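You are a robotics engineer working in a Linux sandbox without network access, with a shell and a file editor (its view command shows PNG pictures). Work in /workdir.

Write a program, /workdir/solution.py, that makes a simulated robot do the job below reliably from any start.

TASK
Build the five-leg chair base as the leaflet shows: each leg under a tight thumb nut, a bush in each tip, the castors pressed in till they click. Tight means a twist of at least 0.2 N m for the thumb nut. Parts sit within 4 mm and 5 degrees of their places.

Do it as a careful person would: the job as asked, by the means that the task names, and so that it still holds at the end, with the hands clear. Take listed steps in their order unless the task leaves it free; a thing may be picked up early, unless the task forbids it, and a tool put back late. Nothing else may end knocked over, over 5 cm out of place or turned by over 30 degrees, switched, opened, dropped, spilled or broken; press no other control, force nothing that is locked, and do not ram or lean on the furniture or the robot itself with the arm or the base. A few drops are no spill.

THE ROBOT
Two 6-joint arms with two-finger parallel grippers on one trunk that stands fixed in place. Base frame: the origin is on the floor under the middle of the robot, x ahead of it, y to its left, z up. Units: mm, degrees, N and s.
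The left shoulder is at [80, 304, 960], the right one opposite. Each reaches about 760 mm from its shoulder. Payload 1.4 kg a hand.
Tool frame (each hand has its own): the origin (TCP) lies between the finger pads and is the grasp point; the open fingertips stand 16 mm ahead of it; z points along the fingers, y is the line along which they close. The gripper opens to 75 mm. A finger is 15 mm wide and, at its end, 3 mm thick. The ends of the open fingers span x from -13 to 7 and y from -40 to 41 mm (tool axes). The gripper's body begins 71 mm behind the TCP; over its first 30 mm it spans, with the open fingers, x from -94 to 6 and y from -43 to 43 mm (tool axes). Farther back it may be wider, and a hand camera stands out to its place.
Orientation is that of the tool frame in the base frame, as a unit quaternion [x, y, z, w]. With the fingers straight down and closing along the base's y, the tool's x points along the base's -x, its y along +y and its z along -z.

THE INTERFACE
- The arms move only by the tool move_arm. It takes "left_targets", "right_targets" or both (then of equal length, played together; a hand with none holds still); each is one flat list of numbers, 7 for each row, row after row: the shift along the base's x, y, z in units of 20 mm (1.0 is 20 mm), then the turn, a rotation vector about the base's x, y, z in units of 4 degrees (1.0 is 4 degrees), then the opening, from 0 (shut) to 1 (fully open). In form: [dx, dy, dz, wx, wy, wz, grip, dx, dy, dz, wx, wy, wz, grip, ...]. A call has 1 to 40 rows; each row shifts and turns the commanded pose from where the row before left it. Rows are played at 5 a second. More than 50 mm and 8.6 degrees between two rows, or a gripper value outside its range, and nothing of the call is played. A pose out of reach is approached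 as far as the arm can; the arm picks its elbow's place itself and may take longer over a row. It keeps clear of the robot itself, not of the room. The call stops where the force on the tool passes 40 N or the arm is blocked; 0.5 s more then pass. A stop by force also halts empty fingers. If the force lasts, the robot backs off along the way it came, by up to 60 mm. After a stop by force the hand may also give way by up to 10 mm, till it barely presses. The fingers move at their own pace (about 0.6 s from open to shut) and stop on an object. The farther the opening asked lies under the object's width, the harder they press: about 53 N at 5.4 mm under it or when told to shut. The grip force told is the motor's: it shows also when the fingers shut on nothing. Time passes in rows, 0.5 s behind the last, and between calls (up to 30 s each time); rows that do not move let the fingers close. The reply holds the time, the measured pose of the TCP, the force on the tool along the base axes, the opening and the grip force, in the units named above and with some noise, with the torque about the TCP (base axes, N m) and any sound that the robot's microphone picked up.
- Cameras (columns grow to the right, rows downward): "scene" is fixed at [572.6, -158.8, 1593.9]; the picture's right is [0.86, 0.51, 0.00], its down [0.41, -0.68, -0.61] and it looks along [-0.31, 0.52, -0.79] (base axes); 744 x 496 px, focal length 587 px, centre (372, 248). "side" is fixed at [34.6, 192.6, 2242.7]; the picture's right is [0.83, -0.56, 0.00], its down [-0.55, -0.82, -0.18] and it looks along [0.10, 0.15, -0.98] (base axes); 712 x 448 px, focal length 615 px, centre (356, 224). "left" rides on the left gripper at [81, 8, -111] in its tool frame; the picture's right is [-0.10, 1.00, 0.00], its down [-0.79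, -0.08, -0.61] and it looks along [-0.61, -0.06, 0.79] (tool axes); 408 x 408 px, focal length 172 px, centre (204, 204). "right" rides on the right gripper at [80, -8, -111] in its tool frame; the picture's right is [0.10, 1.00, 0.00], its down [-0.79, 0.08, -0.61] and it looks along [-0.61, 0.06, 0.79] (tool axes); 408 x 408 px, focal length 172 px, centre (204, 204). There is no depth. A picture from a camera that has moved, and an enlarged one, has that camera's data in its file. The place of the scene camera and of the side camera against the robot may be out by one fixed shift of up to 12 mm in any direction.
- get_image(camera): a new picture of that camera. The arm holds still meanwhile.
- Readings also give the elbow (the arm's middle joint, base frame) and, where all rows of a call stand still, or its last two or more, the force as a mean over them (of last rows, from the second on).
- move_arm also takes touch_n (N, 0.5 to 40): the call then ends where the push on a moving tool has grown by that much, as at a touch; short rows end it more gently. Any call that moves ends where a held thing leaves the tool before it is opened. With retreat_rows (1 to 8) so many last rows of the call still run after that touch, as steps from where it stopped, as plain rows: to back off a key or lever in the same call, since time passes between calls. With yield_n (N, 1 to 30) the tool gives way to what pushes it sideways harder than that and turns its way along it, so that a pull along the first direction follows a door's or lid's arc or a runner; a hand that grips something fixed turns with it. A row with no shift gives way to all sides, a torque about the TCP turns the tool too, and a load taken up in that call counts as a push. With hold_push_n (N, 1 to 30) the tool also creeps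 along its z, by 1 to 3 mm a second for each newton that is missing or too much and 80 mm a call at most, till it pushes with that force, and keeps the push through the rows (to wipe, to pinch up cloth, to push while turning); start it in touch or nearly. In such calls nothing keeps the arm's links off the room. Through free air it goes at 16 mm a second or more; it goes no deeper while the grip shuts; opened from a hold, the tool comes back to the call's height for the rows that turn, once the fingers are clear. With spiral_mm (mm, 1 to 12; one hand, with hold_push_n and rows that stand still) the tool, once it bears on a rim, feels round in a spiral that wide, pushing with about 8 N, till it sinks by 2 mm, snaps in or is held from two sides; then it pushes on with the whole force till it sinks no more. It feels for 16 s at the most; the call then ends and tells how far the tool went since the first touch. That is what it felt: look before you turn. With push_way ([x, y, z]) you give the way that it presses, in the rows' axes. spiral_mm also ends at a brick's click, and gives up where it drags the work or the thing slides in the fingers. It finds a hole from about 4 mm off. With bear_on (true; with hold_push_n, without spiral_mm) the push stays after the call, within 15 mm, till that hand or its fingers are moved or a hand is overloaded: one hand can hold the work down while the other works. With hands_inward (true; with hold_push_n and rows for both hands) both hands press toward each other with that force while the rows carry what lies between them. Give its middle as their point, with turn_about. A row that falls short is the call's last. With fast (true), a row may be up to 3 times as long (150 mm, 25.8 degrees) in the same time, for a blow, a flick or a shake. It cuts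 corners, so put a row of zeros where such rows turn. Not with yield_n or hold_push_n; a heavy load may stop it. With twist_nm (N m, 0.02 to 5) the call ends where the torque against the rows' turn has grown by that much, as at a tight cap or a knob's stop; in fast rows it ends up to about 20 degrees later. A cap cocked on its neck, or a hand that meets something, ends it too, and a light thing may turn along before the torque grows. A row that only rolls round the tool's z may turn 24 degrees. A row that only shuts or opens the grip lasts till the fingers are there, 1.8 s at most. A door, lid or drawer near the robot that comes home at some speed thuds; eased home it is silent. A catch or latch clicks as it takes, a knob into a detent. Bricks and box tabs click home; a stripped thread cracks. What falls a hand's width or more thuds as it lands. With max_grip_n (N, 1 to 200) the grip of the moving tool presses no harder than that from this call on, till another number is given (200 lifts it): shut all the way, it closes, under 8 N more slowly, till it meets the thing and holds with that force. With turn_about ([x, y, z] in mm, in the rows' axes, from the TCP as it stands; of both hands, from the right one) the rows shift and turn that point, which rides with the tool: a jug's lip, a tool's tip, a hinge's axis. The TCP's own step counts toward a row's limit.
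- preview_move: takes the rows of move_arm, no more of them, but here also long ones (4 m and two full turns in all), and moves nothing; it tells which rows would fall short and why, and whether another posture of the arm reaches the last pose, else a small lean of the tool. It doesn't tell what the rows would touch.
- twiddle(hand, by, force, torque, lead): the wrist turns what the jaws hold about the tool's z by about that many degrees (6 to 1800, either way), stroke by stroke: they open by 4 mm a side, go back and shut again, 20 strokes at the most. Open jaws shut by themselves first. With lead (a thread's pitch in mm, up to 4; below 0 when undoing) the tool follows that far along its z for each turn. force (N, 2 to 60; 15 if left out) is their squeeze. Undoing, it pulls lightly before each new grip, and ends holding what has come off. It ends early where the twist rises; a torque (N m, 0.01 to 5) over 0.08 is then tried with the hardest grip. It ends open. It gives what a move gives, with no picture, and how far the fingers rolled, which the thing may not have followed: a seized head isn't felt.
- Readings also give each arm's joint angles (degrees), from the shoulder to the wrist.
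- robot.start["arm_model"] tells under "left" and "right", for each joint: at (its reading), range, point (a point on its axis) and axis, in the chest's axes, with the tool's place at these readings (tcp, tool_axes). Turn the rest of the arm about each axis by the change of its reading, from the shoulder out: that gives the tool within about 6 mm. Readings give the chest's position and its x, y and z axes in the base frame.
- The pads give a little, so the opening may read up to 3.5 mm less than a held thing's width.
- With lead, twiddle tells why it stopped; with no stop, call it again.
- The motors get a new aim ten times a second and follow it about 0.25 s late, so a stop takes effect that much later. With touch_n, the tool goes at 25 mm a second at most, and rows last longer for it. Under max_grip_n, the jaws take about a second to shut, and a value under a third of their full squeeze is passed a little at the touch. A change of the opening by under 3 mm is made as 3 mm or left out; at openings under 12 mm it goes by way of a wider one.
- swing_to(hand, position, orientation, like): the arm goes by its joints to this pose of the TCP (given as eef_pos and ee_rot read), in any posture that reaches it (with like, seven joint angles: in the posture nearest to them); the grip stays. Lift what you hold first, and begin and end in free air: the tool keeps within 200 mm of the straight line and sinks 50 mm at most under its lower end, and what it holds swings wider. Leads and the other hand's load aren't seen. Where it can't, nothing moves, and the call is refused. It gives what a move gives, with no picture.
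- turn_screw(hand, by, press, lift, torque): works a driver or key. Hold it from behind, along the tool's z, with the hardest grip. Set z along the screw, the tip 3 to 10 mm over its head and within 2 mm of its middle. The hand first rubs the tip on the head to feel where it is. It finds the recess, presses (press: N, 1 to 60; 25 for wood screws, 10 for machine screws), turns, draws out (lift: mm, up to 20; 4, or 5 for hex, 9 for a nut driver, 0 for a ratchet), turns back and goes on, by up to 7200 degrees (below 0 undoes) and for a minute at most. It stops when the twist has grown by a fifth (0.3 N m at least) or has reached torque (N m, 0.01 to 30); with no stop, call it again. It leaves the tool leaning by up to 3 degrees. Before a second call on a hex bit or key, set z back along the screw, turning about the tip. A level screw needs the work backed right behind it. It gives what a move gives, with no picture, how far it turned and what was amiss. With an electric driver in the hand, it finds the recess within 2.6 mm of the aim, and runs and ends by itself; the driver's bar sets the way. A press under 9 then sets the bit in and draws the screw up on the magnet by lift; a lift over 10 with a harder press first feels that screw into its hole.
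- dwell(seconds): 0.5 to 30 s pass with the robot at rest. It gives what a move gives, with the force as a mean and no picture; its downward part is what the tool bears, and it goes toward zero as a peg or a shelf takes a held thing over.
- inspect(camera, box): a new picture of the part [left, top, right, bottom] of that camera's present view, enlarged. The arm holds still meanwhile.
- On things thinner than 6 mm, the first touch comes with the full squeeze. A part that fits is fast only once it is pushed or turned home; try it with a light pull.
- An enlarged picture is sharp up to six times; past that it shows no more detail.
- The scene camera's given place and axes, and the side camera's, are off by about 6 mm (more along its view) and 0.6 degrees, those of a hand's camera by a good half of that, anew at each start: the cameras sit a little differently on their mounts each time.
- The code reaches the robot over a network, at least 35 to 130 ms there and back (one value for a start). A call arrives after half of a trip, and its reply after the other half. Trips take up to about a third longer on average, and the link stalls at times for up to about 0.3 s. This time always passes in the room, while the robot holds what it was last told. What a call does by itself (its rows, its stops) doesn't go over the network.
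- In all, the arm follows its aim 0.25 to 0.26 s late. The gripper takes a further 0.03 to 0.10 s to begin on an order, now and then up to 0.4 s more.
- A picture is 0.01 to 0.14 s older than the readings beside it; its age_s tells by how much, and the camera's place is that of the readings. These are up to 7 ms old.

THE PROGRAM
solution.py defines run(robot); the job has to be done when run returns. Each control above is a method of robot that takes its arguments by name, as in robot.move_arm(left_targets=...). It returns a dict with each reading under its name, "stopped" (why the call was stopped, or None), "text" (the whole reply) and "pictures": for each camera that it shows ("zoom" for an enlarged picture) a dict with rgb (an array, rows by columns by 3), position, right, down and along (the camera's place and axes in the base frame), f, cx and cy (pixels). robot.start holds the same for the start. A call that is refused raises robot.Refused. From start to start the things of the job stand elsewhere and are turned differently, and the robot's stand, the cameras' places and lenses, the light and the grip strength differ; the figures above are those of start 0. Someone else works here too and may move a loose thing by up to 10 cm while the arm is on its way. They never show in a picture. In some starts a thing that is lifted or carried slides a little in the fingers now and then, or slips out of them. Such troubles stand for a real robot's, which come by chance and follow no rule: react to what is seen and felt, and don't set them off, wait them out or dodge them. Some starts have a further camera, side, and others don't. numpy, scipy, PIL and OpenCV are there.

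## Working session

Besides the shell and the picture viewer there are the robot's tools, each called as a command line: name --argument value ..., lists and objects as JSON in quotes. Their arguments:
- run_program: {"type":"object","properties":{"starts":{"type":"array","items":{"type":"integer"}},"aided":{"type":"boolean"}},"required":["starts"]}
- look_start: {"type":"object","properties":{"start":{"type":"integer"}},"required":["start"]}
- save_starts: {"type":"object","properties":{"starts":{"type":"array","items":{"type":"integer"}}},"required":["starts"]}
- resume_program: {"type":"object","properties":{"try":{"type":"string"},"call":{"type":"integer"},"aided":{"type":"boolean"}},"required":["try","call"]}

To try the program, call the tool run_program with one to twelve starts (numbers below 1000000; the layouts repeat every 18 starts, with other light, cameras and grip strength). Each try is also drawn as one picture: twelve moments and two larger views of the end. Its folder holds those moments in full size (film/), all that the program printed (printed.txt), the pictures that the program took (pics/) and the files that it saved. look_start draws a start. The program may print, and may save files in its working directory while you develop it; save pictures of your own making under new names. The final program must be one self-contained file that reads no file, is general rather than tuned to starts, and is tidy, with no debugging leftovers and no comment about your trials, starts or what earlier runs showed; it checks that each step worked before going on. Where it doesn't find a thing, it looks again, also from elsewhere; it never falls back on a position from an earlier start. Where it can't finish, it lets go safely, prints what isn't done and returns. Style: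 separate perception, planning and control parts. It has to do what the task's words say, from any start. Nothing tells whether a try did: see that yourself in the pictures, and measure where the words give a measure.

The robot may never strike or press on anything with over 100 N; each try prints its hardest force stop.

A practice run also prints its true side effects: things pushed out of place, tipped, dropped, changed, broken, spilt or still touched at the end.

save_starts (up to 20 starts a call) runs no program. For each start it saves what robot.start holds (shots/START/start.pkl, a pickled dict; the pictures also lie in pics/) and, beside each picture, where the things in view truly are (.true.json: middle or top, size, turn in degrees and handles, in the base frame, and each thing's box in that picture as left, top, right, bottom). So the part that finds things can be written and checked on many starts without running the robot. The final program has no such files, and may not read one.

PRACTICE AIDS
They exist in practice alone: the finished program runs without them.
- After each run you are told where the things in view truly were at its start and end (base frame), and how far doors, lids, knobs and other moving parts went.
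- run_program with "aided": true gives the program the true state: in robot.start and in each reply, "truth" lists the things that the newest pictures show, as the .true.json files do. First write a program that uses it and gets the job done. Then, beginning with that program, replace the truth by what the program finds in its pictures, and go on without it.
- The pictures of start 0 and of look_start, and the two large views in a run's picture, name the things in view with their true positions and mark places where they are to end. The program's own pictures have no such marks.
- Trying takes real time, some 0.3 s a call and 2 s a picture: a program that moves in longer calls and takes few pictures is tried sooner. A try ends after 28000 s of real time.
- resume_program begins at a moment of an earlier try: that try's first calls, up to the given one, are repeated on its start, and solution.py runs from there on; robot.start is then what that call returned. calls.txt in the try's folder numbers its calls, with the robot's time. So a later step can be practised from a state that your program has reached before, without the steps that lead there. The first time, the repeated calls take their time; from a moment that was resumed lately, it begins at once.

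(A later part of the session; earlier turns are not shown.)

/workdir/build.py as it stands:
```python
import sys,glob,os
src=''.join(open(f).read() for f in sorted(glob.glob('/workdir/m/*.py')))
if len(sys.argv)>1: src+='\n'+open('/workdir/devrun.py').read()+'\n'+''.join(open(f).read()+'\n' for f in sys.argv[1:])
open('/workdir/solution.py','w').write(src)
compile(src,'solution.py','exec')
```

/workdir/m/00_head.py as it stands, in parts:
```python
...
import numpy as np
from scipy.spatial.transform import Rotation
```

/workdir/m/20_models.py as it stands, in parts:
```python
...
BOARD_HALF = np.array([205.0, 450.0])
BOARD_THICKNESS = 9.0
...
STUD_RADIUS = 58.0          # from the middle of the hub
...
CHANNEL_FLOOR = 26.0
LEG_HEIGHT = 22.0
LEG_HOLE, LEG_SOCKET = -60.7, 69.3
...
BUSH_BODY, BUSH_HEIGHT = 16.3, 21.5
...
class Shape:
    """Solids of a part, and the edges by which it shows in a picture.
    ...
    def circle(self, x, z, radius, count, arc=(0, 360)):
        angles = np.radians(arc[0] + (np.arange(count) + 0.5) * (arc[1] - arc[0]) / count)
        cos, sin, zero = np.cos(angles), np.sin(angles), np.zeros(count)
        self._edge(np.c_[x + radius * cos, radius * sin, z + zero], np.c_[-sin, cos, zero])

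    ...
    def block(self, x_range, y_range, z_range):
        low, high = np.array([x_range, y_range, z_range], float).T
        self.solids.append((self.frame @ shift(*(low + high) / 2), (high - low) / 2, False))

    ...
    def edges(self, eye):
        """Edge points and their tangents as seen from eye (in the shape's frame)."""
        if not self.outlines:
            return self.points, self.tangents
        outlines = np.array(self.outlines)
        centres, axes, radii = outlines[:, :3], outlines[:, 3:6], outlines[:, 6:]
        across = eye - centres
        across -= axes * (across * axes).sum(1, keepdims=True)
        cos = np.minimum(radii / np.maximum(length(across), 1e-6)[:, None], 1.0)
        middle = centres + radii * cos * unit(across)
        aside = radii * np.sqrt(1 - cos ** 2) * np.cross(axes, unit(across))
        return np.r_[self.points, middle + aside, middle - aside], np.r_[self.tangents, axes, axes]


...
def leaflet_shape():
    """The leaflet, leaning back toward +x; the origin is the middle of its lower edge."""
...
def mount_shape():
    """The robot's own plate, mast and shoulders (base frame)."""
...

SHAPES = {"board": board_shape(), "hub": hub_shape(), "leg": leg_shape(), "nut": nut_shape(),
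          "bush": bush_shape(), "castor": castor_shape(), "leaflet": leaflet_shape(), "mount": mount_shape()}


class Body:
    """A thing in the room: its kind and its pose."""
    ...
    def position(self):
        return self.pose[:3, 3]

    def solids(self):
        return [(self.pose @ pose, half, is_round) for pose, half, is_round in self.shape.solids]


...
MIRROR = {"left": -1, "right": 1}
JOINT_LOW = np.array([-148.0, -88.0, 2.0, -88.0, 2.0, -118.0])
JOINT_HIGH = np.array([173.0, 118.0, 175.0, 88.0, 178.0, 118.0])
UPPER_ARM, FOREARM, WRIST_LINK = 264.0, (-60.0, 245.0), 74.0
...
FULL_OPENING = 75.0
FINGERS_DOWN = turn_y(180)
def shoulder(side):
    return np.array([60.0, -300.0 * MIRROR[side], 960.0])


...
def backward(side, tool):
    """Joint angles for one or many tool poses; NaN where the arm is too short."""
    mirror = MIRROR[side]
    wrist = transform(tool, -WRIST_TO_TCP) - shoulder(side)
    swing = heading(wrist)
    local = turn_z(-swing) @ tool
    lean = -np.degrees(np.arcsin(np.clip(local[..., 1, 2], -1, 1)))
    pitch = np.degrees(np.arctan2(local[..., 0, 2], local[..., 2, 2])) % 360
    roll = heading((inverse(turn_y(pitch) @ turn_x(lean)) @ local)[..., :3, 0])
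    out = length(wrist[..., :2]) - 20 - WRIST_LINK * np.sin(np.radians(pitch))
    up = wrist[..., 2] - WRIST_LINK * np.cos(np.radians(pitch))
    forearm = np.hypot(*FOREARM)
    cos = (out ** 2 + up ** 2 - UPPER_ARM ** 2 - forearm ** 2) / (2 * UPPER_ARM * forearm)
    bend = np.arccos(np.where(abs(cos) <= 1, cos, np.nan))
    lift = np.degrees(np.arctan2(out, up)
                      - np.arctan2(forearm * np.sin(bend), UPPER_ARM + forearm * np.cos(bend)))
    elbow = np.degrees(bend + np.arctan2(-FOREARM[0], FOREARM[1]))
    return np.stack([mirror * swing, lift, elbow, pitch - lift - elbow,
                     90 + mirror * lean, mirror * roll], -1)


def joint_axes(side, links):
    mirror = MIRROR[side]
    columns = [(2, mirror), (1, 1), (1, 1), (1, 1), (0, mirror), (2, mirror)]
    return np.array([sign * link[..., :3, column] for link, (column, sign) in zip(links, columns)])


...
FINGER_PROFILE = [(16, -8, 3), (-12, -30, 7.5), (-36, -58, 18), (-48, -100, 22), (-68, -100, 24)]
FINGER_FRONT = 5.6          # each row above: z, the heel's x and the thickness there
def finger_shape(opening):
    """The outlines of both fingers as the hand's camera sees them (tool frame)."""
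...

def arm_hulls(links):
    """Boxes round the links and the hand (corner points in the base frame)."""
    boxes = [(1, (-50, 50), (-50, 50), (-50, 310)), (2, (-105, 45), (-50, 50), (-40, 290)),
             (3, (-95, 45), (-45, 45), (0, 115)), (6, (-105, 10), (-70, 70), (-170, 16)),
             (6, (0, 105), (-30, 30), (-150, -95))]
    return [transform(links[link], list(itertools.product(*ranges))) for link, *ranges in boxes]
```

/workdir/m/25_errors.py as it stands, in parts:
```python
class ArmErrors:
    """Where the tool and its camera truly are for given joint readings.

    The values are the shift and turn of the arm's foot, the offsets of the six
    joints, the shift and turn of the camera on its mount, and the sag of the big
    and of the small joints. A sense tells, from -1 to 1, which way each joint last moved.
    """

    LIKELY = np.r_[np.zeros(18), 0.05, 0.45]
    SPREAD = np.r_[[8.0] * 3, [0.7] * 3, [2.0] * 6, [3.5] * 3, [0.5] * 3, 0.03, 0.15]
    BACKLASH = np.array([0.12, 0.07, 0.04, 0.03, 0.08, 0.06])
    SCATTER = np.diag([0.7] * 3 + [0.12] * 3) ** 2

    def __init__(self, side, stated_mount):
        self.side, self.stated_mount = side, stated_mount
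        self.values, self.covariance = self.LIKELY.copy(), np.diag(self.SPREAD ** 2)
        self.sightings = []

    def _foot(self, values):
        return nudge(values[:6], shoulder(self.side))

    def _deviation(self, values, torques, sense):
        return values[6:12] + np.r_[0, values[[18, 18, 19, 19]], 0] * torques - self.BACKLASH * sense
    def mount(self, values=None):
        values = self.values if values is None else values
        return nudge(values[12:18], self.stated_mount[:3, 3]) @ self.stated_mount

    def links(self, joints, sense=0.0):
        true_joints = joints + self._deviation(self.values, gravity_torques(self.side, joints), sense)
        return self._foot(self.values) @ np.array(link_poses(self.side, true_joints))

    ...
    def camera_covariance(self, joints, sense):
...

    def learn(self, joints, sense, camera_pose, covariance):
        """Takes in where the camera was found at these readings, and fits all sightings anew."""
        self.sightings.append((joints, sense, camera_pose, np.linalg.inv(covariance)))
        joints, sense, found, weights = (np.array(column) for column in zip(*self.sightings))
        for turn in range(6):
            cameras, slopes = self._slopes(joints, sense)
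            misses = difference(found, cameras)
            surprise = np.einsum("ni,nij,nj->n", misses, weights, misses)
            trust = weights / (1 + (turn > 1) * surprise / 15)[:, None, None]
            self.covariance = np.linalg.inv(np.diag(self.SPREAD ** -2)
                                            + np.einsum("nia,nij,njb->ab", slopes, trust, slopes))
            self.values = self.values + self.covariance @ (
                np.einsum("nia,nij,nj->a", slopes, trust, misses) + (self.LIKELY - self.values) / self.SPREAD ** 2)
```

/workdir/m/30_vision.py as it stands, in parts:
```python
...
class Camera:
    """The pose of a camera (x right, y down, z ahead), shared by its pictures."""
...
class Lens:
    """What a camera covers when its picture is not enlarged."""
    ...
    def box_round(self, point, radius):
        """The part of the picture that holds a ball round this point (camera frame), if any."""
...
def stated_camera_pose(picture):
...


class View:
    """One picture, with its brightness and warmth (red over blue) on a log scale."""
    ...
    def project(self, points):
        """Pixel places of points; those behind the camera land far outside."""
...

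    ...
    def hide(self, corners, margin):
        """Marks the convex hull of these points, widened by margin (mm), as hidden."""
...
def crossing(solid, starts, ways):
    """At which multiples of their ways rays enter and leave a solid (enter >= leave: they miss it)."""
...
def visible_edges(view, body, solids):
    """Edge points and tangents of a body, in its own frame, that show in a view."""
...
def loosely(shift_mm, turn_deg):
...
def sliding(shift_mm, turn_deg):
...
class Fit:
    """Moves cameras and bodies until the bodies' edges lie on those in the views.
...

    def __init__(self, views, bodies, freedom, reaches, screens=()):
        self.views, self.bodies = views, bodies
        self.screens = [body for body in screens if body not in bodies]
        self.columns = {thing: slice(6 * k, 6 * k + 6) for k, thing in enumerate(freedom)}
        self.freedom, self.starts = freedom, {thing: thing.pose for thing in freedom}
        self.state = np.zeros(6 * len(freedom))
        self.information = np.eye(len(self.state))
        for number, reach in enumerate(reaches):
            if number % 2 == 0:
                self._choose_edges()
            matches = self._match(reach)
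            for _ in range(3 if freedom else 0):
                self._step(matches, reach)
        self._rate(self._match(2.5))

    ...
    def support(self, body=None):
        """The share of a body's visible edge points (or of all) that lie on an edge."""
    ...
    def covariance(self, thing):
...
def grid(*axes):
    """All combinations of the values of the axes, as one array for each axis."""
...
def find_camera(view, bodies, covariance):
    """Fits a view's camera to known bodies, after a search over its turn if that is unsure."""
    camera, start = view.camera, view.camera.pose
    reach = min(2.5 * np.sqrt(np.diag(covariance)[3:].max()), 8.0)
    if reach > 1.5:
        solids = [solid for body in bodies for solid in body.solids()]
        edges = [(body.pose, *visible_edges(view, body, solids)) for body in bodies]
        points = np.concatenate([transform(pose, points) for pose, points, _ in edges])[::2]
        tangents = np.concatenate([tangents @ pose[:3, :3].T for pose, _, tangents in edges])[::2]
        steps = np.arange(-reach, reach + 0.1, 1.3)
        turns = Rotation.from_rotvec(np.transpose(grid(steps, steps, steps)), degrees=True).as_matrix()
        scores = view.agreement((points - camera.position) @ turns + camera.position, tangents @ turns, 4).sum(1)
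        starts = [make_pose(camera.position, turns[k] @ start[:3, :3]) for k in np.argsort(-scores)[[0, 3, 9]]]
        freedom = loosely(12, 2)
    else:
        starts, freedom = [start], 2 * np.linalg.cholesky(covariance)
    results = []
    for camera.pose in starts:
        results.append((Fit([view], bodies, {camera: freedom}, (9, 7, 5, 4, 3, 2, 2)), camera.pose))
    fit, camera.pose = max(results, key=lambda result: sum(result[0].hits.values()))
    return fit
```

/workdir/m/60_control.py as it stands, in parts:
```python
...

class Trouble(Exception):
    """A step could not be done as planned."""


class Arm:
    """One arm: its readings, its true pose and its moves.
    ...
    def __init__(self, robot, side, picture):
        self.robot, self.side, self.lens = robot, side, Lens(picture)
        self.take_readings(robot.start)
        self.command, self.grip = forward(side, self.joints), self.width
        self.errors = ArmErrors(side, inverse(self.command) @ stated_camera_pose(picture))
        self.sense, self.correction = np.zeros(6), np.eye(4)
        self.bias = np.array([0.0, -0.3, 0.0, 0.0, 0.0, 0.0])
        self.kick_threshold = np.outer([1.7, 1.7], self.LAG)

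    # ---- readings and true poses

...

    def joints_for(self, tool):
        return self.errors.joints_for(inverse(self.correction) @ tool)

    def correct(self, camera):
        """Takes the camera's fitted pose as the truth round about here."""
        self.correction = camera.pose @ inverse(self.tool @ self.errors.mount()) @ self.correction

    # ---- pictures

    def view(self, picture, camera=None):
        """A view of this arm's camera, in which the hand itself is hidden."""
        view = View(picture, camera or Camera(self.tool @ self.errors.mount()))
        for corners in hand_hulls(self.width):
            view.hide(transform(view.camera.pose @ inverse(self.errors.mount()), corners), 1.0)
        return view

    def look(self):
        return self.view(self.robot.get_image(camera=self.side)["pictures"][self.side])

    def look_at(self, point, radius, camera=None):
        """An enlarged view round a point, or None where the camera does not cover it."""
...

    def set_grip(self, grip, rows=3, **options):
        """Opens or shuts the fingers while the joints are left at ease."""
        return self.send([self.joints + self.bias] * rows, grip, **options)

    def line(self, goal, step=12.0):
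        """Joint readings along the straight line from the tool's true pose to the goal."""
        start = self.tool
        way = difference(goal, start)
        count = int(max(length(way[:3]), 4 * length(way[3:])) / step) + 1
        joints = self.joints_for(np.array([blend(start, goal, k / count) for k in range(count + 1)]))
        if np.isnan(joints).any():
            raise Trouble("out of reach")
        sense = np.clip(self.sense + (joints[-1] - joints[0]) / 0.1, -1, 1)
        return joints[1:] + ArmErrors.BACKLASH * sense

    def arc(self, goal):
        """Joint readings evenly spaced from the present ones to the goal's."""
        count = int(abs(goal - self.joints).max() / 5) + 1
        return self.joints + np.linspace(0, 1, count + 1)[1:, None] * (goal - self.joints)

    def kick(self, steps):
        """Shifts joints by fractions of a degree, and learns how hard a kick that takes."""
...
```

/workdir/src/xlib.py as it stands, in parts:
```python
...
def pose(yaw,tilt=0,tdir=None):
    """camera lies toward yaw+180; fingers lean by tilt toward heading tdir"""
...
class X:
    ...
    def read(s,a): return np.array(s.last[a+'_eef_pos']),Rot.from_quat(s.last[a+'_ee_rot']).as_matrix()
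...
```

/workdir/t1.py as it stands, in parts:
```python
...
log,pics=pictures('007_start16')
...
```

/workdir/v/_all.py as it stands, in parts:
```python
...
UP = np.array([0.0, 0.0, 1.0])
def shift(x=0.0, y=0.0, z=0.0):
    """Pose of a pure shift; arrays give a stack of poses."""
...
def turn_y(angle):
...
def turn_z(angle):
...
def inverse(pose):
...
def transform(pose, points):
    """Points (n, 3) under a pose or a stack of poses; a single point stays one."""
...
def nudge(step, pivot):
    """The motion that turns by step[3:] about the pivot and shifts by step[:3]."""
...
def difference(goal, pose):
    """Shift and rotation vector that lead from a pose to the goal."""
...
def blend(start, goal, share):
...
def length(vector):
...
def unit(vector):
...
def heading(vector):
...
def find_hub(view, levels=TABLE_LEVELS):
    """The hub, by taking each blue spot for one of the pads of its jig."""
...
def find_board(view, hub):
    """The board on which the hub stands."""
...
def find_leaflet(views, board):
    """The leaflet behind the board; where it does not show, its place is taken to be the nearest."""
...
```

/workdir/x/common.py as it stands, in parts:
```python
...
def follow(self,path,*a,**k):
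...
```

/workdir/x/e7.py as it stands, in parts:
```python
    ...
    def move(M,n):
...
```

View /workdir/v/m0.png

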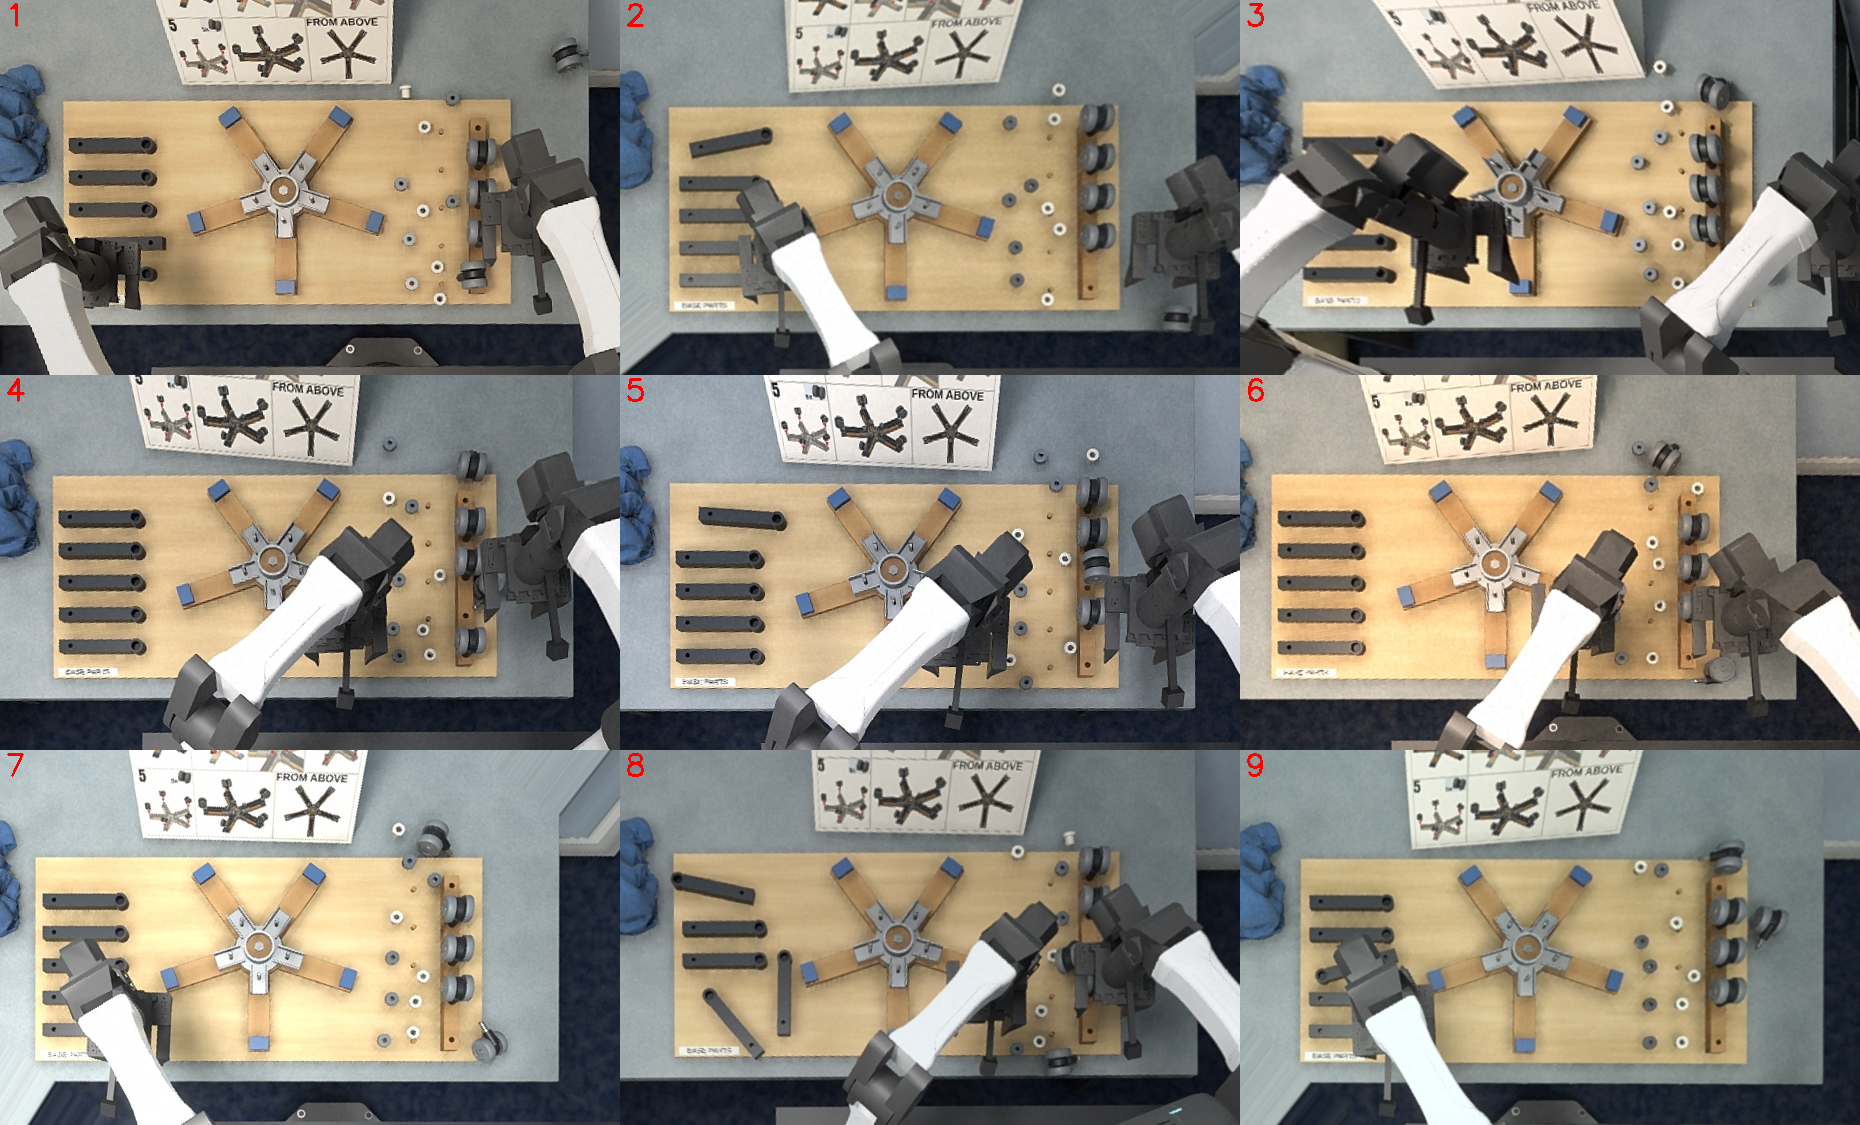

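View /workdir/v/m1.png

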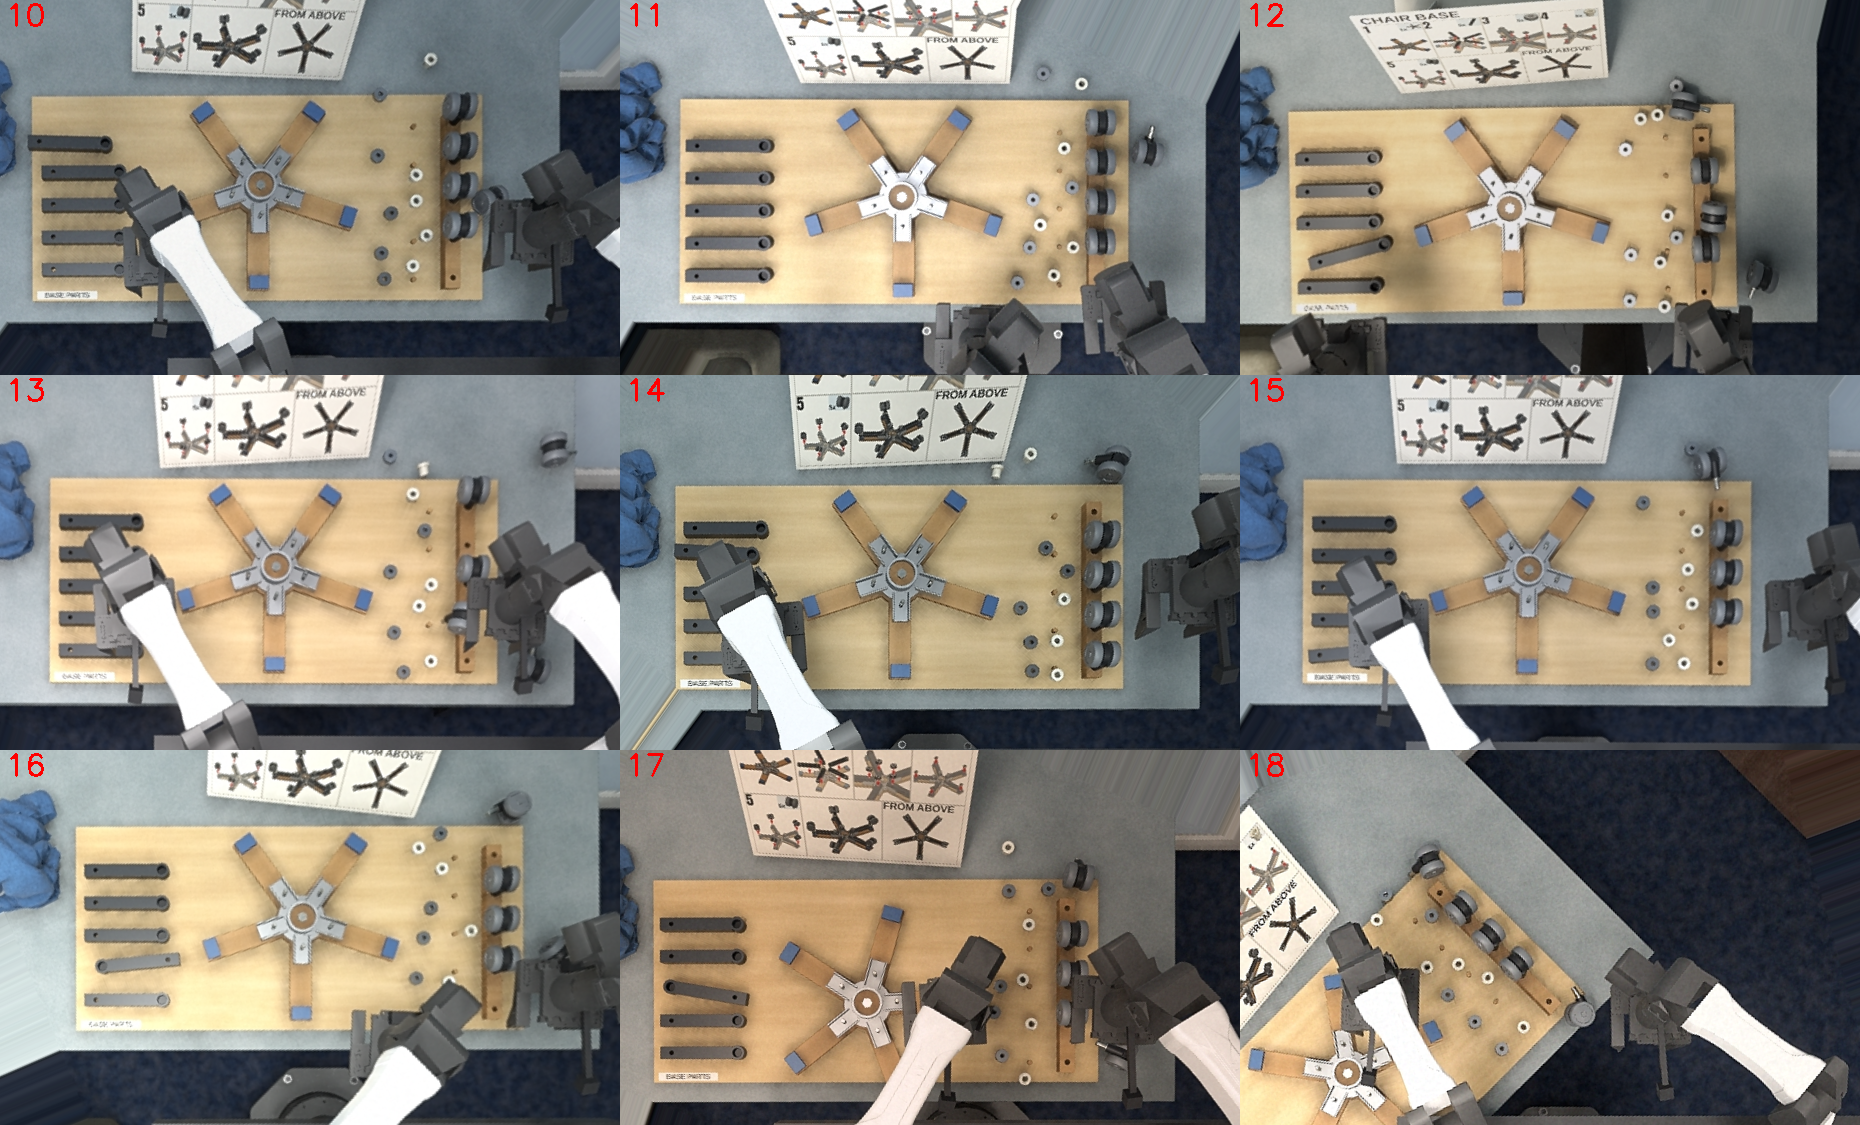

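```bash
cd /workdir; python - <<'E'
import re
def sub(f,a,b,n=1):
    s=open(f).read();assert a in s,(f,a);open(f,'w').write(s.replace(a,b,n))
f='m/20_models.py'
sub(f,'''        """Edge points and their tangents as seen from eye (in the shape's frame)."""
        if not self.outlines:
            return self.points, self.tangents
        outlines = np.array(self.outlines)
        centres, axes, radii = outlines[:, :3], outlines[:, 3:6], outlines[:, 6:]
        across = eye - centres
        across -= axes * (across * axes).sum(1, keepdims=True)
        cos = np.minimum(radii / np.maximum(length(across), 1e-6)[:, None], 1.0)
        middle = centres + radii * cos * unit(across)
        aside = radii * np.sqrt(1 - cos ** 2) * np.cross(axes, unit(across))
        return np.r_[self.points, middle + aside, middle - aside], np.r_[self.tangents, axes, axes]
''','''        """Edge points and their tangents as seen from one or many eyes (in the shape's frame)."""
        outlines = np.reshape(self.outlines, (-1, 7))
        centres, axes, radii = outlines[:, :3], outlines[:, 3:6], outlines[:, 6:]
        across = eye[..., None, :] - centres
        across -= axes * (across * axes).sum(-1, keepdims=True)
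        cos = np.minimum(radii / np.maximum(length(across), 1e-6)[..., None], 1.0)
        middle = centres + radii * cos * unit(across)
        aside = radii * np.sqrt(1 - cos ** 2) * np.cross(axes, unit(across))
        fixed = np.broadcast_to(self.points, eye.shape[:-1] + self.points.shape)
        return np.concatenate([fixed, middle + aside, middle - aside], -2), np.r_[self.tangents, axes, axes]
''')
sub(f,'JOINT_LOW = np.array([-148.0, -88.0, 2.0, -88.0, 2.0, -118.0])\nJOINT_HIGH = np.array([173.0, 118.0, 175.0, 88.0, 178.0, 118.0])',
 'JOINT_LOW = np.array([-145.0, -85.0, 23.0, -87.0, 4.0, -117.0])     # the elbow is kept a little bent\nJOINT_HIGH = np.array([145.0, 116.0, 172.0, 87.0, 176.0, 117.0])')
sub(f,'''"""Joint angles for one or many tool poses; NaN where the arm is too short."""''','''"""Joint angles for one or many tool poses; where the arm is too short, it is stretched toward them."""''')
sub(f,"bend = np.arccos(np.where(abs(cos) <= 1, cos, np.nan))","bend = np.arccos(np.clip(cos, -1, 1))")
sub(f,'''def joint_axes(side, links):''','''def within_limits(joints):
    """Joint angles that can be held and leave the tool as nearly as may be where these put it."""
    too_straight = np.maximum(JOINT_LOW[2] - joints[..., 2:3], 0)
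    return np.clip(joints + too_straight * [0, -0.49, 1, -0.51, 0, 0], JOINT_LOW, JOINT_HIGH)


def joint_axes(side, links):''')
sub(f,'''SHAPES = {"board"''','''def offside_shape():
    """The table beyond the legs' end of the board, which is not surveyed (board's frame)."""
    shape = Shape()
    shape.block((-300, 300), (BOARD_HALF[1] + 25, 900), (0, 55))
    return shape


SHAPES = {"board"''')
sub(f,'''"leaflet": leaflet_shape(), "mount": mount_shape()}''','''"leaflet": leaflet_shape(),
          "mount": mount_shape(), "offside": offside_shape()}''')
sub(f,'''def arm_hulls(links):''','''def finger_points(opening):
    """Points on the fingers' ends, close enough together to test for collisions (tool frame)."""
    levels = np.array([16, 10, 3, -4, -12, -20, -28])
    heels, thicknesses = (np.interp(-levels, -np.array(FINGER_PROFILE)[:, 0], np.array(FINGER_PROFILE)[:, k])
                          for k in (1, 2))
    return np.array([(x, side * (opening / 2 + y), z) for z, heel, thickness in zip(levels, heels, thicknesses)
                     for x in np.linspace(FINGER_FRONT, heel, int((FINGER_FRONT - heel) / 14) + 2)
                     for y in (0, thickness) for side in (-1, 1)])


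def hand_points(side, opening):
    """Points on the rest of the hand and round its camera (tool frame)."""
    fingers = [(x, way * (opening / 2 + y), z) for z, heel, thickness in FINGER_PROFILE[2:4]
               for x in np.linspace(FINGER_FRONT, heel, 4) for y in (0, thickness) for way in (-1, 1)]
    body = itertools.product((-94, -60, -27, 7), (-46, 0, 46), (-66, -100))
    wrist = itertools.product((-85, -3), (-40, 40), (-150, -200))
    ball = unit(np.array([way for way in itertools.product((-1, 0, 1), repeat=3) if any(way)], float))
    return np.r_[fingers, list(body), list(wrist), [80, -8 * MIRROR[side], -111] + 15 * ball, [[45, 0, -111]]]


def arm_hulls(links):''')
f='m/25_errors.py'
sub(f,"SPREAD = np.r_[[8.0] * 3,","SPREAD = np.r_[[15.0] * 3,")
sub(f,'''    def _foot(self, values):
        return nudge(values[:6], shoulder(self.side))

''','''    def foot(self, values=None):
        return nudge((self.values if values is None else values)[:6], shoulder(self.side))

''')
s=open(f).read().replace('self._foot(self.values)','self.foot()').replace('self._foot(','self.foot(');open(f,'w').write(s)
f='m/60_control.py'
sub(f,'''        joints = self.joints_for(np.array([blend(start, goal, k / count) for k in range(count + 1)]))
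        if np.isnan(joints).any():
            raise Trouble("out of reach")
''','''        joints = self.joints_for(np.array([blend(start, goal, k / count) for k in range(count + 1)]))
''')
sub(f,"return self.errors.joints_for(inverse(self.correction) @ tool)","return within_limits(self.errors.joints_for(inverse(self.correction) @ tool))")
sub(f,'''class Trouble(Exception):
    """A step could not be done as planned."""


''','')
sub(f,'''    def arc(self, goal):
        """Joint readings evenly spaced from the present ones to the goal's."""
        count = int(abs(goal - self.joints).max() / 5) + 1
        return self.joints + np.linspace(0, 1, count + 1)[1:, None] * (goal - self.joints)

''','')
sub('m/00_head.py','from scipy.spatial.transform import Rotation\n','''from scipy.spatial.transform import Rotation


class Trouble(Exception):
    """A step could not be done as planned."""
''')
E
cat > m/45_scene.py <<'E'


# =============================================================================
# Perception: what is known of the work place
# =============================================================================

ORDER = ("leg", "nut", "bush", "castor")
PLACES = range(5)


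class Scene:
    """The fixtures, the parts that lie about, and those that are fitted (by kind and place)."""

    def __init__(self, board, hub, leaflet):
        self.board, self.hub, self.leaflet = board, hub, leaflet
        self.mount = Body("mount", np.eye(4))
        self.loose, self.fitted = [], {}
        self.surveyed = False
        self.settle()

    @property
    def level(self):
        return self.board.position[2]

    def settle(self):
        """Maps the things that do not move."""
        self.ground = Relief(self.level - BOARD_THICKNESS).plus(
            [self.board, self.leaflet, self.mount, Body("offside", self.board.pose)])

    def assembly(self):
        return [self.hub, *self.fitted.values()]

    def bodies(self):
        return [self.board, *self.assembly(), *self.loose]

    def relief(self, without=()):
        """The heights of all but the given bodies; before the survey, all lies under a blanket."""
        relief = self.ground.plus([body for body in self.assembly() + self.loose if body not in without])
        if not self.surveyed:
            relief.heights = np.maximum(relief.heights, self.level + 90)
        return relief

    def seat(self, kind, place):
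        """The pose in which a part of this kind is to end at that place."""
        spoke = self.hub.pose @ turn_z(72 * place)
        if kind == "leg":
            return spoke @ shift(STUD_RADIUS - LEG_HOLE, 0, CHANNEL_FLOOR)
        if kind == "nut":
            return spoke @ shift(STUD_RADIUS, 0, CHANNEL_FLOOR + LEG_HEIGHT)
        if kind == "bush":
            return self.fitted["leg", place].pose @ shift(LEG_SOCKET, 0, LEG_HEIGHT - BUSH_BODY)
        return shift(*self.fitted["bush", place].position + BUSH_HEIGHT * UP) @ turn_z(heading(spoke[:3, 0]))

    def open_places(self, kind):
        """The places that lack a part of this kind and have what must be there before it."""
        before = ORDER[:ORDER.index(kind)]
        return [place for place in PLACES if (kind, place) not in self.fitted
                and all((other, place) in self.fitted for other in before)]

    def missing(self, kind):
        """How many parts of this kind are nowhere known."""
        return len(PLACES) - sum(body.kind == kind for body in self.bodies())

    def carry(self, motion, but=()):
        """Moves the hub and all that is fitted to it."""
        for body in self.assembly():
            if body not in but:
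                body.pose = motion @ body.pose
E
cat > m/50_space.py <<'E'


# =============================================================================
# Planning: free space and routes
# =============================================================================

class Relief:
    """The height of whatever stands at each place of a grid."""

    CELL, CORNER, SIZE = 2.0, np.array([-400.0, -800.0]), np.array([700, 1000])

    def __init__(self, heights):
        self.heights = np.broadcast_to(np.float32(heights), self.SIZE).copy()
        self._widened = {}

    def _cells(self, points):
        return np.clip(np.round((points[..., :2] - self.CORNER) / self.CELL), 0, self.SIZE - 1).astype(int)

    def plus(self, bodies):
        relief = Relief(self.heights)
        for solid in (solid for body in bodies for solid in body.solids()):
            middle, reach = solid[0][:3, 3], abs(solid[0][:3, :3]) @ solid[1]
            low, high = self._cells(middle - reach), self._cells(middle + reach) + 1
            rows, columns = grid(np.arange(low[0], high[0]), np.arange(low[1], high[1]))
            starts = np.c_[self.CORNER + self.CELL * np.c_[rows, columns], np.zeros(len(rows))]
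            enter, leave = crossing(solid, starts, np.tile(UP, (len(rows), 1)))
            relief.heights[rows, columns] = np.maximum(relief.heights[rows, columns], leave * (leave > enter))
        return relief

    def top(self, points, margin=0):
        """The greatest height within margin of each point."""
        if margin not in self._widened:
            across = 2 * int(margin / self.CELL) + 1
            disc = cv2.getStructuringElement(cv2.MORPH_ELLIPSE, (across, across))
            self._widened[margin] = cv2.dilate(self.heights, disc)
        cells = self._cells(points)
        return self._widened[margin][cells[..., 0], cells[..., 1]]

    def gap(self, poses, points, margin):
        """How far the points, at each of the poses, are above all within margin of them."""
        placed = transform(poses, points)
        return (placed[..., 2] - self.top(placed, margin)).min(-1)


def joint_line(start, goal, step=6.5):
    count = int(abs(goal - start).max() / step) + 1
    return start + np.linspace(0, 1, count + 1)[1:, None] * (goal - start)


def plan_route(errors, start, goal, points, relief):
    """Joint readings that take the hand (its points, tool frame) up, across and down, no higher than needed."""
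    def rise(joints, height):
        tool = errors.links(joints)[-1]
        lift = height - transform(tool, points)[:, 2].min()
        if lift < 3:
            return joints[None]
        lifts = np.linspace(0, lift, int(lift / 22) + 2)[1:]
        return np.r_[[joints], within_limits(errors.joints_for(shift(z=lifts) @ tool))]

    for height in relief.heights.min() + np.arange(40, 320, 20):
        up, down = rise(start, height), rise(goal, height)[::-1]
        for via in (down[0], np.r_[up[-1, 0], down[0, 1:]], np.r_[down[0, 0], up[-1, 1:]]):
            dense = np.r_[joint_line(up[-1], via, 2), joint_line(via, down[0], 2)]
            if relief.gap(errors.links(dense)[-1], points, 20).min() > 14:
                return np.r_[up[1:], joint_line(up[-1], via), joint_line(via, down[0]), down[1:]]
    raise Trouble("there is no free way for the arm")


def hand_pose(side, reach, swing, height, roll=0.0, tilt=0.0, tilt_way=0.0):
    """A tool pose by its place round the shoulder; the fingers tilt outward, or tilt_way from that."""
    foot = shoulder(side) * [1, 1, 0]
    return (shift(*foot) @ turn_z(swing) @ shift(reach, 0, height) @ turn_z(tilt_way) @ turn_y(-tilt)
            @ turn_z(roll - tilt_way) @ FINGERS_DOWN)


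def lookout_pose(side, point, distance=380.0):
    """A tool pose from which the hand's camera sees the point clear of the fingers."""
    away = point - shoulder(side)
    slant = np.clip(np.degrees(np.arctan2(length(away[:2]) - 290, 330)), -10, 48)
    return (shift(*point) @ turn_z(heading(away)) @ turn_y(-slant) @ shift(z=distance) @ turn_y(12)
            @ FINGERS_DOWN @ shift(-80, 0, 111))
E
cat > m/70_looking.py <<'E'


# =============================================================================
# Control: moving the cameras about and keeping the scene up to date
# =============================================================================

PARKINGS = [{"left": 55, "right": -55}, {"left": 105, "right": -55}, {"left": 5, "right": -100}]
# Poses from which an arm learns its errors: reach, swing, height, roll, tilt, way of the tilt.
TOUR = [(340, 0, 210, 0, 0, 0), (380, 22, 160, -70, 0, 0), (400, -18, 160, 70, 0, 0), (440, 0, 140, 20, 30, 0),
        (360, 12, 160, -30, 25, -90), (300, -12, 190, 40, 20, 90), (450, 0, 120, -60, 0, 0),
        (560, -8, 170, 0, 35, 0), (330, 0, 120, 0, 0, 0)]
TILE = 300.0


class Workshop:
    """The robot with its arms and cameras, and what it knows of the scene."""

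    def __init__(self, robot):
        pictures = robot.start["pictures"]
        self.robot = robot
        self.arms = {side: Arm(robot, side, pictures[side]) for side in MIRROR}
        self.fixed = {name: (Lens(picture), Camera(stated_camera_pose(picture)))
                      for name, picture in pictures.items() if name not in MIRROR}
        self.parking, self.parked, self.scene = PARKINGS[0], set(), None

    # ---- getting about

    def travel(self, arm, tool, grip=None, rest=2):
        """Takes the tool to a pose by a free route, while the other arm keeps out of the way."""
        self.park(*[other for other in self.arms.values() if other is not arm])
        self.parked.discard(arm.side)
        self._drive(arm, tool, grip, rest)

    def park(self, *arms):
        for arm in arms:
            if arm.side not in self.parked:
                self._drive(arm, hand_pose(arm.side, 240, self.parking[arm.side], 1010, tilt=5), None, 0)
                self.parked.add(arm.side)

    def _drive(self, arm, tool, grip, rest):
        arm.correction = np.eye(4)
        goal = arm.joints_for(tool)
        if self.scene is None:
            path = joint_line(arm.joints, goal)
        else:
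            path = plan_route(arm.errors, arm.joints, goal, arm.points(), self.scene.relief())
        arm.go(path, grip, rest)

    # ---- first finding the work

    def fixed_view(self, name, picture=None):
        """A view of a fixed camera in which the arms are hidden."""
        picture = picture or self.robot.get_image(camera=name)["pictures"][name]
        view = View(picture, self.fixed[name][1])
        for arm in self.arms.values():
            for corners in arm_hulls(arm.errors.links(arm.joints)):
                view.hide(corners, 5)
        return view

    def locate(self):
        """Finds the hub, the board and the leaflet, parking the arms elsewhere if they hide them."""
        for self.parking in PARKINGS:
            self.parked.clear()
            self.park(*self.arms.values())
            views = [self.fixed_view(name) for name in self.fixed]
            found = [(view, *find_hub(view)) for view in views]
            view, hub, fit = max(found, key=lambda entry: entry[2].hits[entry[1]])
            if fit.support() > 0.6 and fit.seen[hub] > 250:
                board, fit = find_board(view, hub)
                if fit.support() > 0.5:
                    break
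        else:
            raise Trouble("the hub and its board were not found")
        board.pose = board.pose @ turn_z(180 * (heading(board.pose[:3, 0]) ** 2 > 110 ** 2))
        hub.pose = shift(z=board.position[2] - hub.position[2]) @ hub.pose
        for other in views:
            if other is not view:
                find_camera(other, [board, hub], loosely(15, 1.5) ** 2)
        self.scene = Scene(board, hub, find_leaflet(views, board))

    def calibrate(self, arm, target):
        """Learns an arm's errors from its camera's views of the board and the hub."""
        scene, good = self.scene, 0
        toward = heading(target - shoulder(arm.side))
        for number, (reach, swing, height, *turns) in enumerate(TOUR * 2):
            if number >= len(TOUR) and good >= 7:
                break
            tool = hand_pose(arm.side, reach, toward + swing, scene.level + height + 40 * (number >= len(TOUR)), *turns)
            if scene.relief().gap(tool, arm.points(), 30) < 10:
                continue
            self.travel(arm, tool, FULL_OPENING, 3)
            good += self._sight(arm)
        if good < 4:
            raise Trouble(f"the {arm.side} hand's camera does not make out the board")

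    def _sight(self, arm):
        picture, errors, hub = arm.picture(), arm.errors, self.scene.hub
        view = View(picture, Camera(errors.mount()))
        fit = Fit([view], [Body("fingers", np.eye(4), finger_shape(arm.width))], {view.camera: loosely(6, 1)})
        if fit.support() > 0.7:
            errors.learn(np.full(6, np.nan), np.zeros(6), view.camera.pose, fit.covariance(view.camera))
        view, bodies = arm.view(picture), [self.scene.board, hub]
        fit = find_camera(view, bodies, errors.camera_covariance(arm.joints, arm.sense))
        if fit.support() < 0.5 or sum(fit.seen.values()) < 80:
            return False
        fit = Fit([view], bodies, {view.camera: loosely(5, 1), hub: sliding(0.5, 0.1)}, (4, 3, 2, 2))
        errors.learn(arm.joints, arm.sense, view.camera.pose, fit.covariance(view.camera))
        return True

    def get_ready(self):
        self.locate()
        scene, (left, right) = self.scene, self.arms.values()
        self.calibrate(left, scene.hub.position)
        scene.mount.pose = left.errors.foot()
        scene.settle()
        right.errors.values[:3] = left.errors.values[:3]
        self.calibrate(right, transform(scene.board.pose, [0, -230, 0]))

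    # ---- finding the parts

    def tiles(self):
        """Middles of squares that cover the board and the table round it, the likeliest first."""
        places = [(x, y, 0) for y in (-170, -450, 320, 80) for x in (180, -110)]
        return list(transform(self.scene.board.pose, places))

    def tile_views(self, centres, distance=380.0):
        """For each square, enlarged views of the fixed cameras and of the nearer hand's."""
        self.park(*self.arms.values())
        pictures = []
        for centre in centres:
            boxes = {name: lens.box_round(transform(inverse(camera.pose), centre), 0.68 * TILE)
                     for name, (lens, camera) in self.fixed.items()}
            pictures.append({name: self.robot.inspect(camera=name, box=box)["pictures"]["zoom"]
                             for name, box in boxes.items() if box})
        tiles = [[self.fixed_view(name, picture) for name, picture in tile.items()] for tile in pictures]
        for centre in centres:
            arm = min(self.arms.values(), key=lambda arm: length(centre - shoulder(arm.side)))
            self.travel(arm, lookout_pose(arm.side, centre, distance), FULL_OPENING)
            wide = self.observe(arm)[0][0]
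            yield centre, tiles.pop(0) + [arm.look_at(centre, 0.55 * TILE, wide.camera) or wide]

    def observe(self, arm, free=None, spots=(), screens=()):
        """Fits the hand's camera and the free bodies to a wide view and to close ones of the spots."""
        scene, free = self.scene, free or {}
        wide = arm.look()
        views = [wide] + [view for view in (arm.look_at(*spot, wide.camera) for spot in spots) if view]
        freedom = {wide.camera: np.linalg.cholesky(arm.errors.camera_covariance(arm.joints, arm.sense)), **free}
        bodies = list({body: None for body in [scene.board, scene.hub, *free]})
        screens, hub_before = scene.bodies() + list(screens), scene.hub.pose
        fit = Fit([wide], bodies, freedom, screens=screens)
        if spots:
            fit = Fit(views, bodies, freedom, (10, 7, 5, 3, 2, 2), screens)
        scene.carry(scene.hub.pose @ inverse(hub_before), but=bodies)
        arm.correct(wide.camera)
        return views, fit
E
python - <<'E'
def sub(f,a,b,n=1):
    s=open(f).read();assert a in s,(f,a);open(f,'w').write(s.replace(a,b,n))
f='/workdir/m/60_control.py'
sub(f,'''    def look(self):
        return self.view(self.robot.get_image(camera=self.side)["pictures"][self.side])
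''','''    def picture(self):
        return self.robot.get_image(camera=self.side)["pictures"][self.side]

    def look(self):
        return self.view(self.picture())
''')
sub(f,'''        self.kick_threshold = np.outer([1.7, 1.7], self.LAG)
''','''        self.kick_threshold = np.outer([1.7, 1.7], self.LAG)
        self.load, self.hold = None, None       # the part in the fingers and its pose in the tool frame
''')
sub(f,'''    # ---- pictures
''','''    def points(self):
        """Points on the hand and on what it holds (tool frame)."""
        load = transform(self.hold, self.load.shape.points[::3]) if self.load else np.zeros((0, 3))
        return np.r_[finger_points(self.width), hand_points(self.side, self.width), load]

    # ---- pictures
''')
sub(f,'''    def set_grip(self''','''    def go(self, path, grip=None, rest=2, free=True):
        """Follows a path on which nothing should stop the arm."""
        stopped = self.follow(path, grip, rest, free)["stopped"]
        if stopped:
            raise Trouble(f"the {self.side} arm stopped: {stopped}")

    def set_grip(self''')
sub('/workdir/m/30_vision.py','def __init__(self, views, bodies, freedom, reaches, screens=()):','def __init__(self, views, bodies, freedom, reaches=(8, 6, 4, 3, 2, 2), screens=()):')
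sub('/workdir/m/30_vision.py','reach = min(2.5 * np.sqrt(np.diag(covariance)[3:].max()), 8.0)','reach = min(2.5 * np.sqrt(np.diag(covariance)[3:].max()), 10.5)')
sub('/workdir/m/25_errors.py','np.linalg.inv(covariance)))','np.linalg.inv(4 * covariance + self.SCATTER)))')
E
cat > devrun.py <<'E'
import pickle,time,traceback,re,os,io
np.set_printoptions(precision=2,suppress=True,linewidth=250)
cv2.setNumThreads(1)
BASE=0
class Logged:
    def __init__(s,robot):
        s.r=robot;s.start=robot.start;s.Refused=robot.Refused;s.log=[('start',{},s.slim(robot.start))];s.last=dict(robot.start)
    def slim(s,r):
        r=dict(r)
        if 'pictures' in r: r['pictures']={k:{a:b for a,b in dict(p).items() if a!='rgb'} for k,p in r['pictures'].items()}
        return r
    def __getattr__(s,name):
        if name.startswith('_'): raise AttributeError(name)
        def call(**k):
            try: r=getattr(s.r,name)(**k)
            except s.Refused as e:
                s.log.append((name,k,{'refused':str(e)}));P('REFUSED',name,str(e)[:200]);raise
            s.log.append((name,k,s.slim(r)));s.last.update(r)
            if r.get('stopped') or 'heard' in r['text']: P('  !!',name,'#%d'%N(),r.get('stopped'),[l for l in extra(r) if 'heard' in l])
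            return r
        return call
_out=[]
def P(*v):
    if not _out: _out.append(open('out.txt','w',buffering=1))
    print(*v,file=_out[0])
def N(): return BASE+len(R.log)-1
def extra(r): return [l for l in r['text'].split('\n') if not re.match(r'(left_|right_|chest|time_s)',l)]
class Pk(pickle.Pickler):
    def persistent_id(s,o):
        if isinstance(o,type) and globals().get(o.__name__) is o and o.__module__==Body.__module__: return 'c:'+o.__name__
        if o is globals().get('R',0): return 'r:'
        if isinstance(o,Shape):
            for k,v in SHAPES.items():
                if v is o: return 's:'+k
        if isinstance(o,Relief): return 'n:'
class Un(pickle.Unpickler):
    def persistent_load(s,p): return {'c':lambda:globals()[p[2:]],'r':lambda:globals().get('R'),'s':lambda:SHAPES[p[2:]],'n':lambda:None}[p[0]]()
def dump(name,obj):
    with open(name,'wb') as f: Pk(f).dump(obj)
def undump(name): return Un(open(name,'rb')).load()
def checkpoint(W): dump('ck_%d.pkl'%N(),W);P('CHECKPOINT',N(),'t%.0f'%R.last['time_s'],'cpu%.0f'%time.process_time())
def restore(run,n):
    global BASE
    import glob
    BASE=n;W=undump(glob.glob(f'/workdir/runs/{run}_*/ck_{n}.pkl')[0]);W.scene.settle();return W
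def overlay(view,bodies,scale=1,screens=(),mask=False):
    im=view.rgb.copy()
    if mask: im[view.hidden>0]=(im[view.hidden>0]*.7+np.array([0,50,0])).astype(np.uint8)
    im=cv2.resize(im,None,fx=scale,fy=scale,interpolation=cv2.INTER_CUBIC);S=[s for b in list(bodies)+list(screens) for s in b.solids()]
    col={'board':(0,255,255),'hub':(255,0,255),'leg':(0,255,0),'nut':(255,0,0),'bush':(0,0,255),'castor':(255,255,0)}
    for b in bodies:
        Q,_=visible_edges(view,b,S)
        for u in view.project(transform(b.pose,Q))*scale-.5: cv2.circle(im,(int(u[0]*16),int(u[1]*16)),14,col.get(b.kind,(255,0,0)),-1,cv2.LINE_AA,4)
    return im
def side_by_side(ims):
    h=max(i.shape[0] for i in ims);return np.hstack([np.pad(i,((0,h-i.shape[0]),(0,0),(0,0))) for i in ims])
def snap(tag,views,bodies): cv2.imwrite(f'o{N():04d}_{tag}.jpg',side_by_side([overlay(v,bodies) for v in views])[...,::-1])
def after(cls,name):
    def deco(f):
        old=getattr(cls,name) if cls else globals()[name]
        def new(*a,**k):
            r=old(*a,**k);f(r,*a,**k);return r
        setattr(cls,name,new) if cls else globals().__setitem__(name,new)
    return deco
def run(robot):
    global R
    R=Logged(robot)
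    try: main(R)
    except Exception: P(traceback.format_exc());print(traceback.format_exc()[-400:])
    finally: pickle.dump(R.log,open('log.pkl','wb'));P('END t%.0f cpu%.0f'%(R.last['time_s'],time.process_time()))
E
cat > x/s1.py <<'E'
_fc=find_camera
def find_camera(view,bodies,cov):
    p=view.camera.pose;f=_fc(view,bodies,cov);P('cam #%d %.2f'%(N(),f.support()),sum(f.seen.values()),difference(view.camera.pose,p));snap('cam',[view],bodies);return f
@after(None,'find_hub')
def _(r,*a,**k): P('hub %.2f'%r[1].support(),r[1].seen[r[0]],r[0].position)
@after(None,'find_board')
def _(r,*a,**k): P('board %.2f'%r[1].support(),r[0].position,heading(r[0].pose[:3,0]))
def main(R):
    W=Workshop(R);W.get_ready()
    for a in W.arms.values(): P(a.errors.values)
    checkpoint(W);out=[]
    for c,V in W.tile_views(W.tiles()):
        out.append((c,[dict(rgb=v.rgb,f=v.focal,cx=v.centre[0],cy=v.centre[1],pose=v.camera.pose,hidden=v.hidden) for v in V]))
    dump('tiles.pkl',(W,out));checkpoint(W)
E
mkdir -p x/old; mv x/e*.py x/common.py x/old/; python build.py x/s1.py; df -h /workdir | tail -1
```

```text
/dev/vda        252G  2.2G   80G   3% /
```

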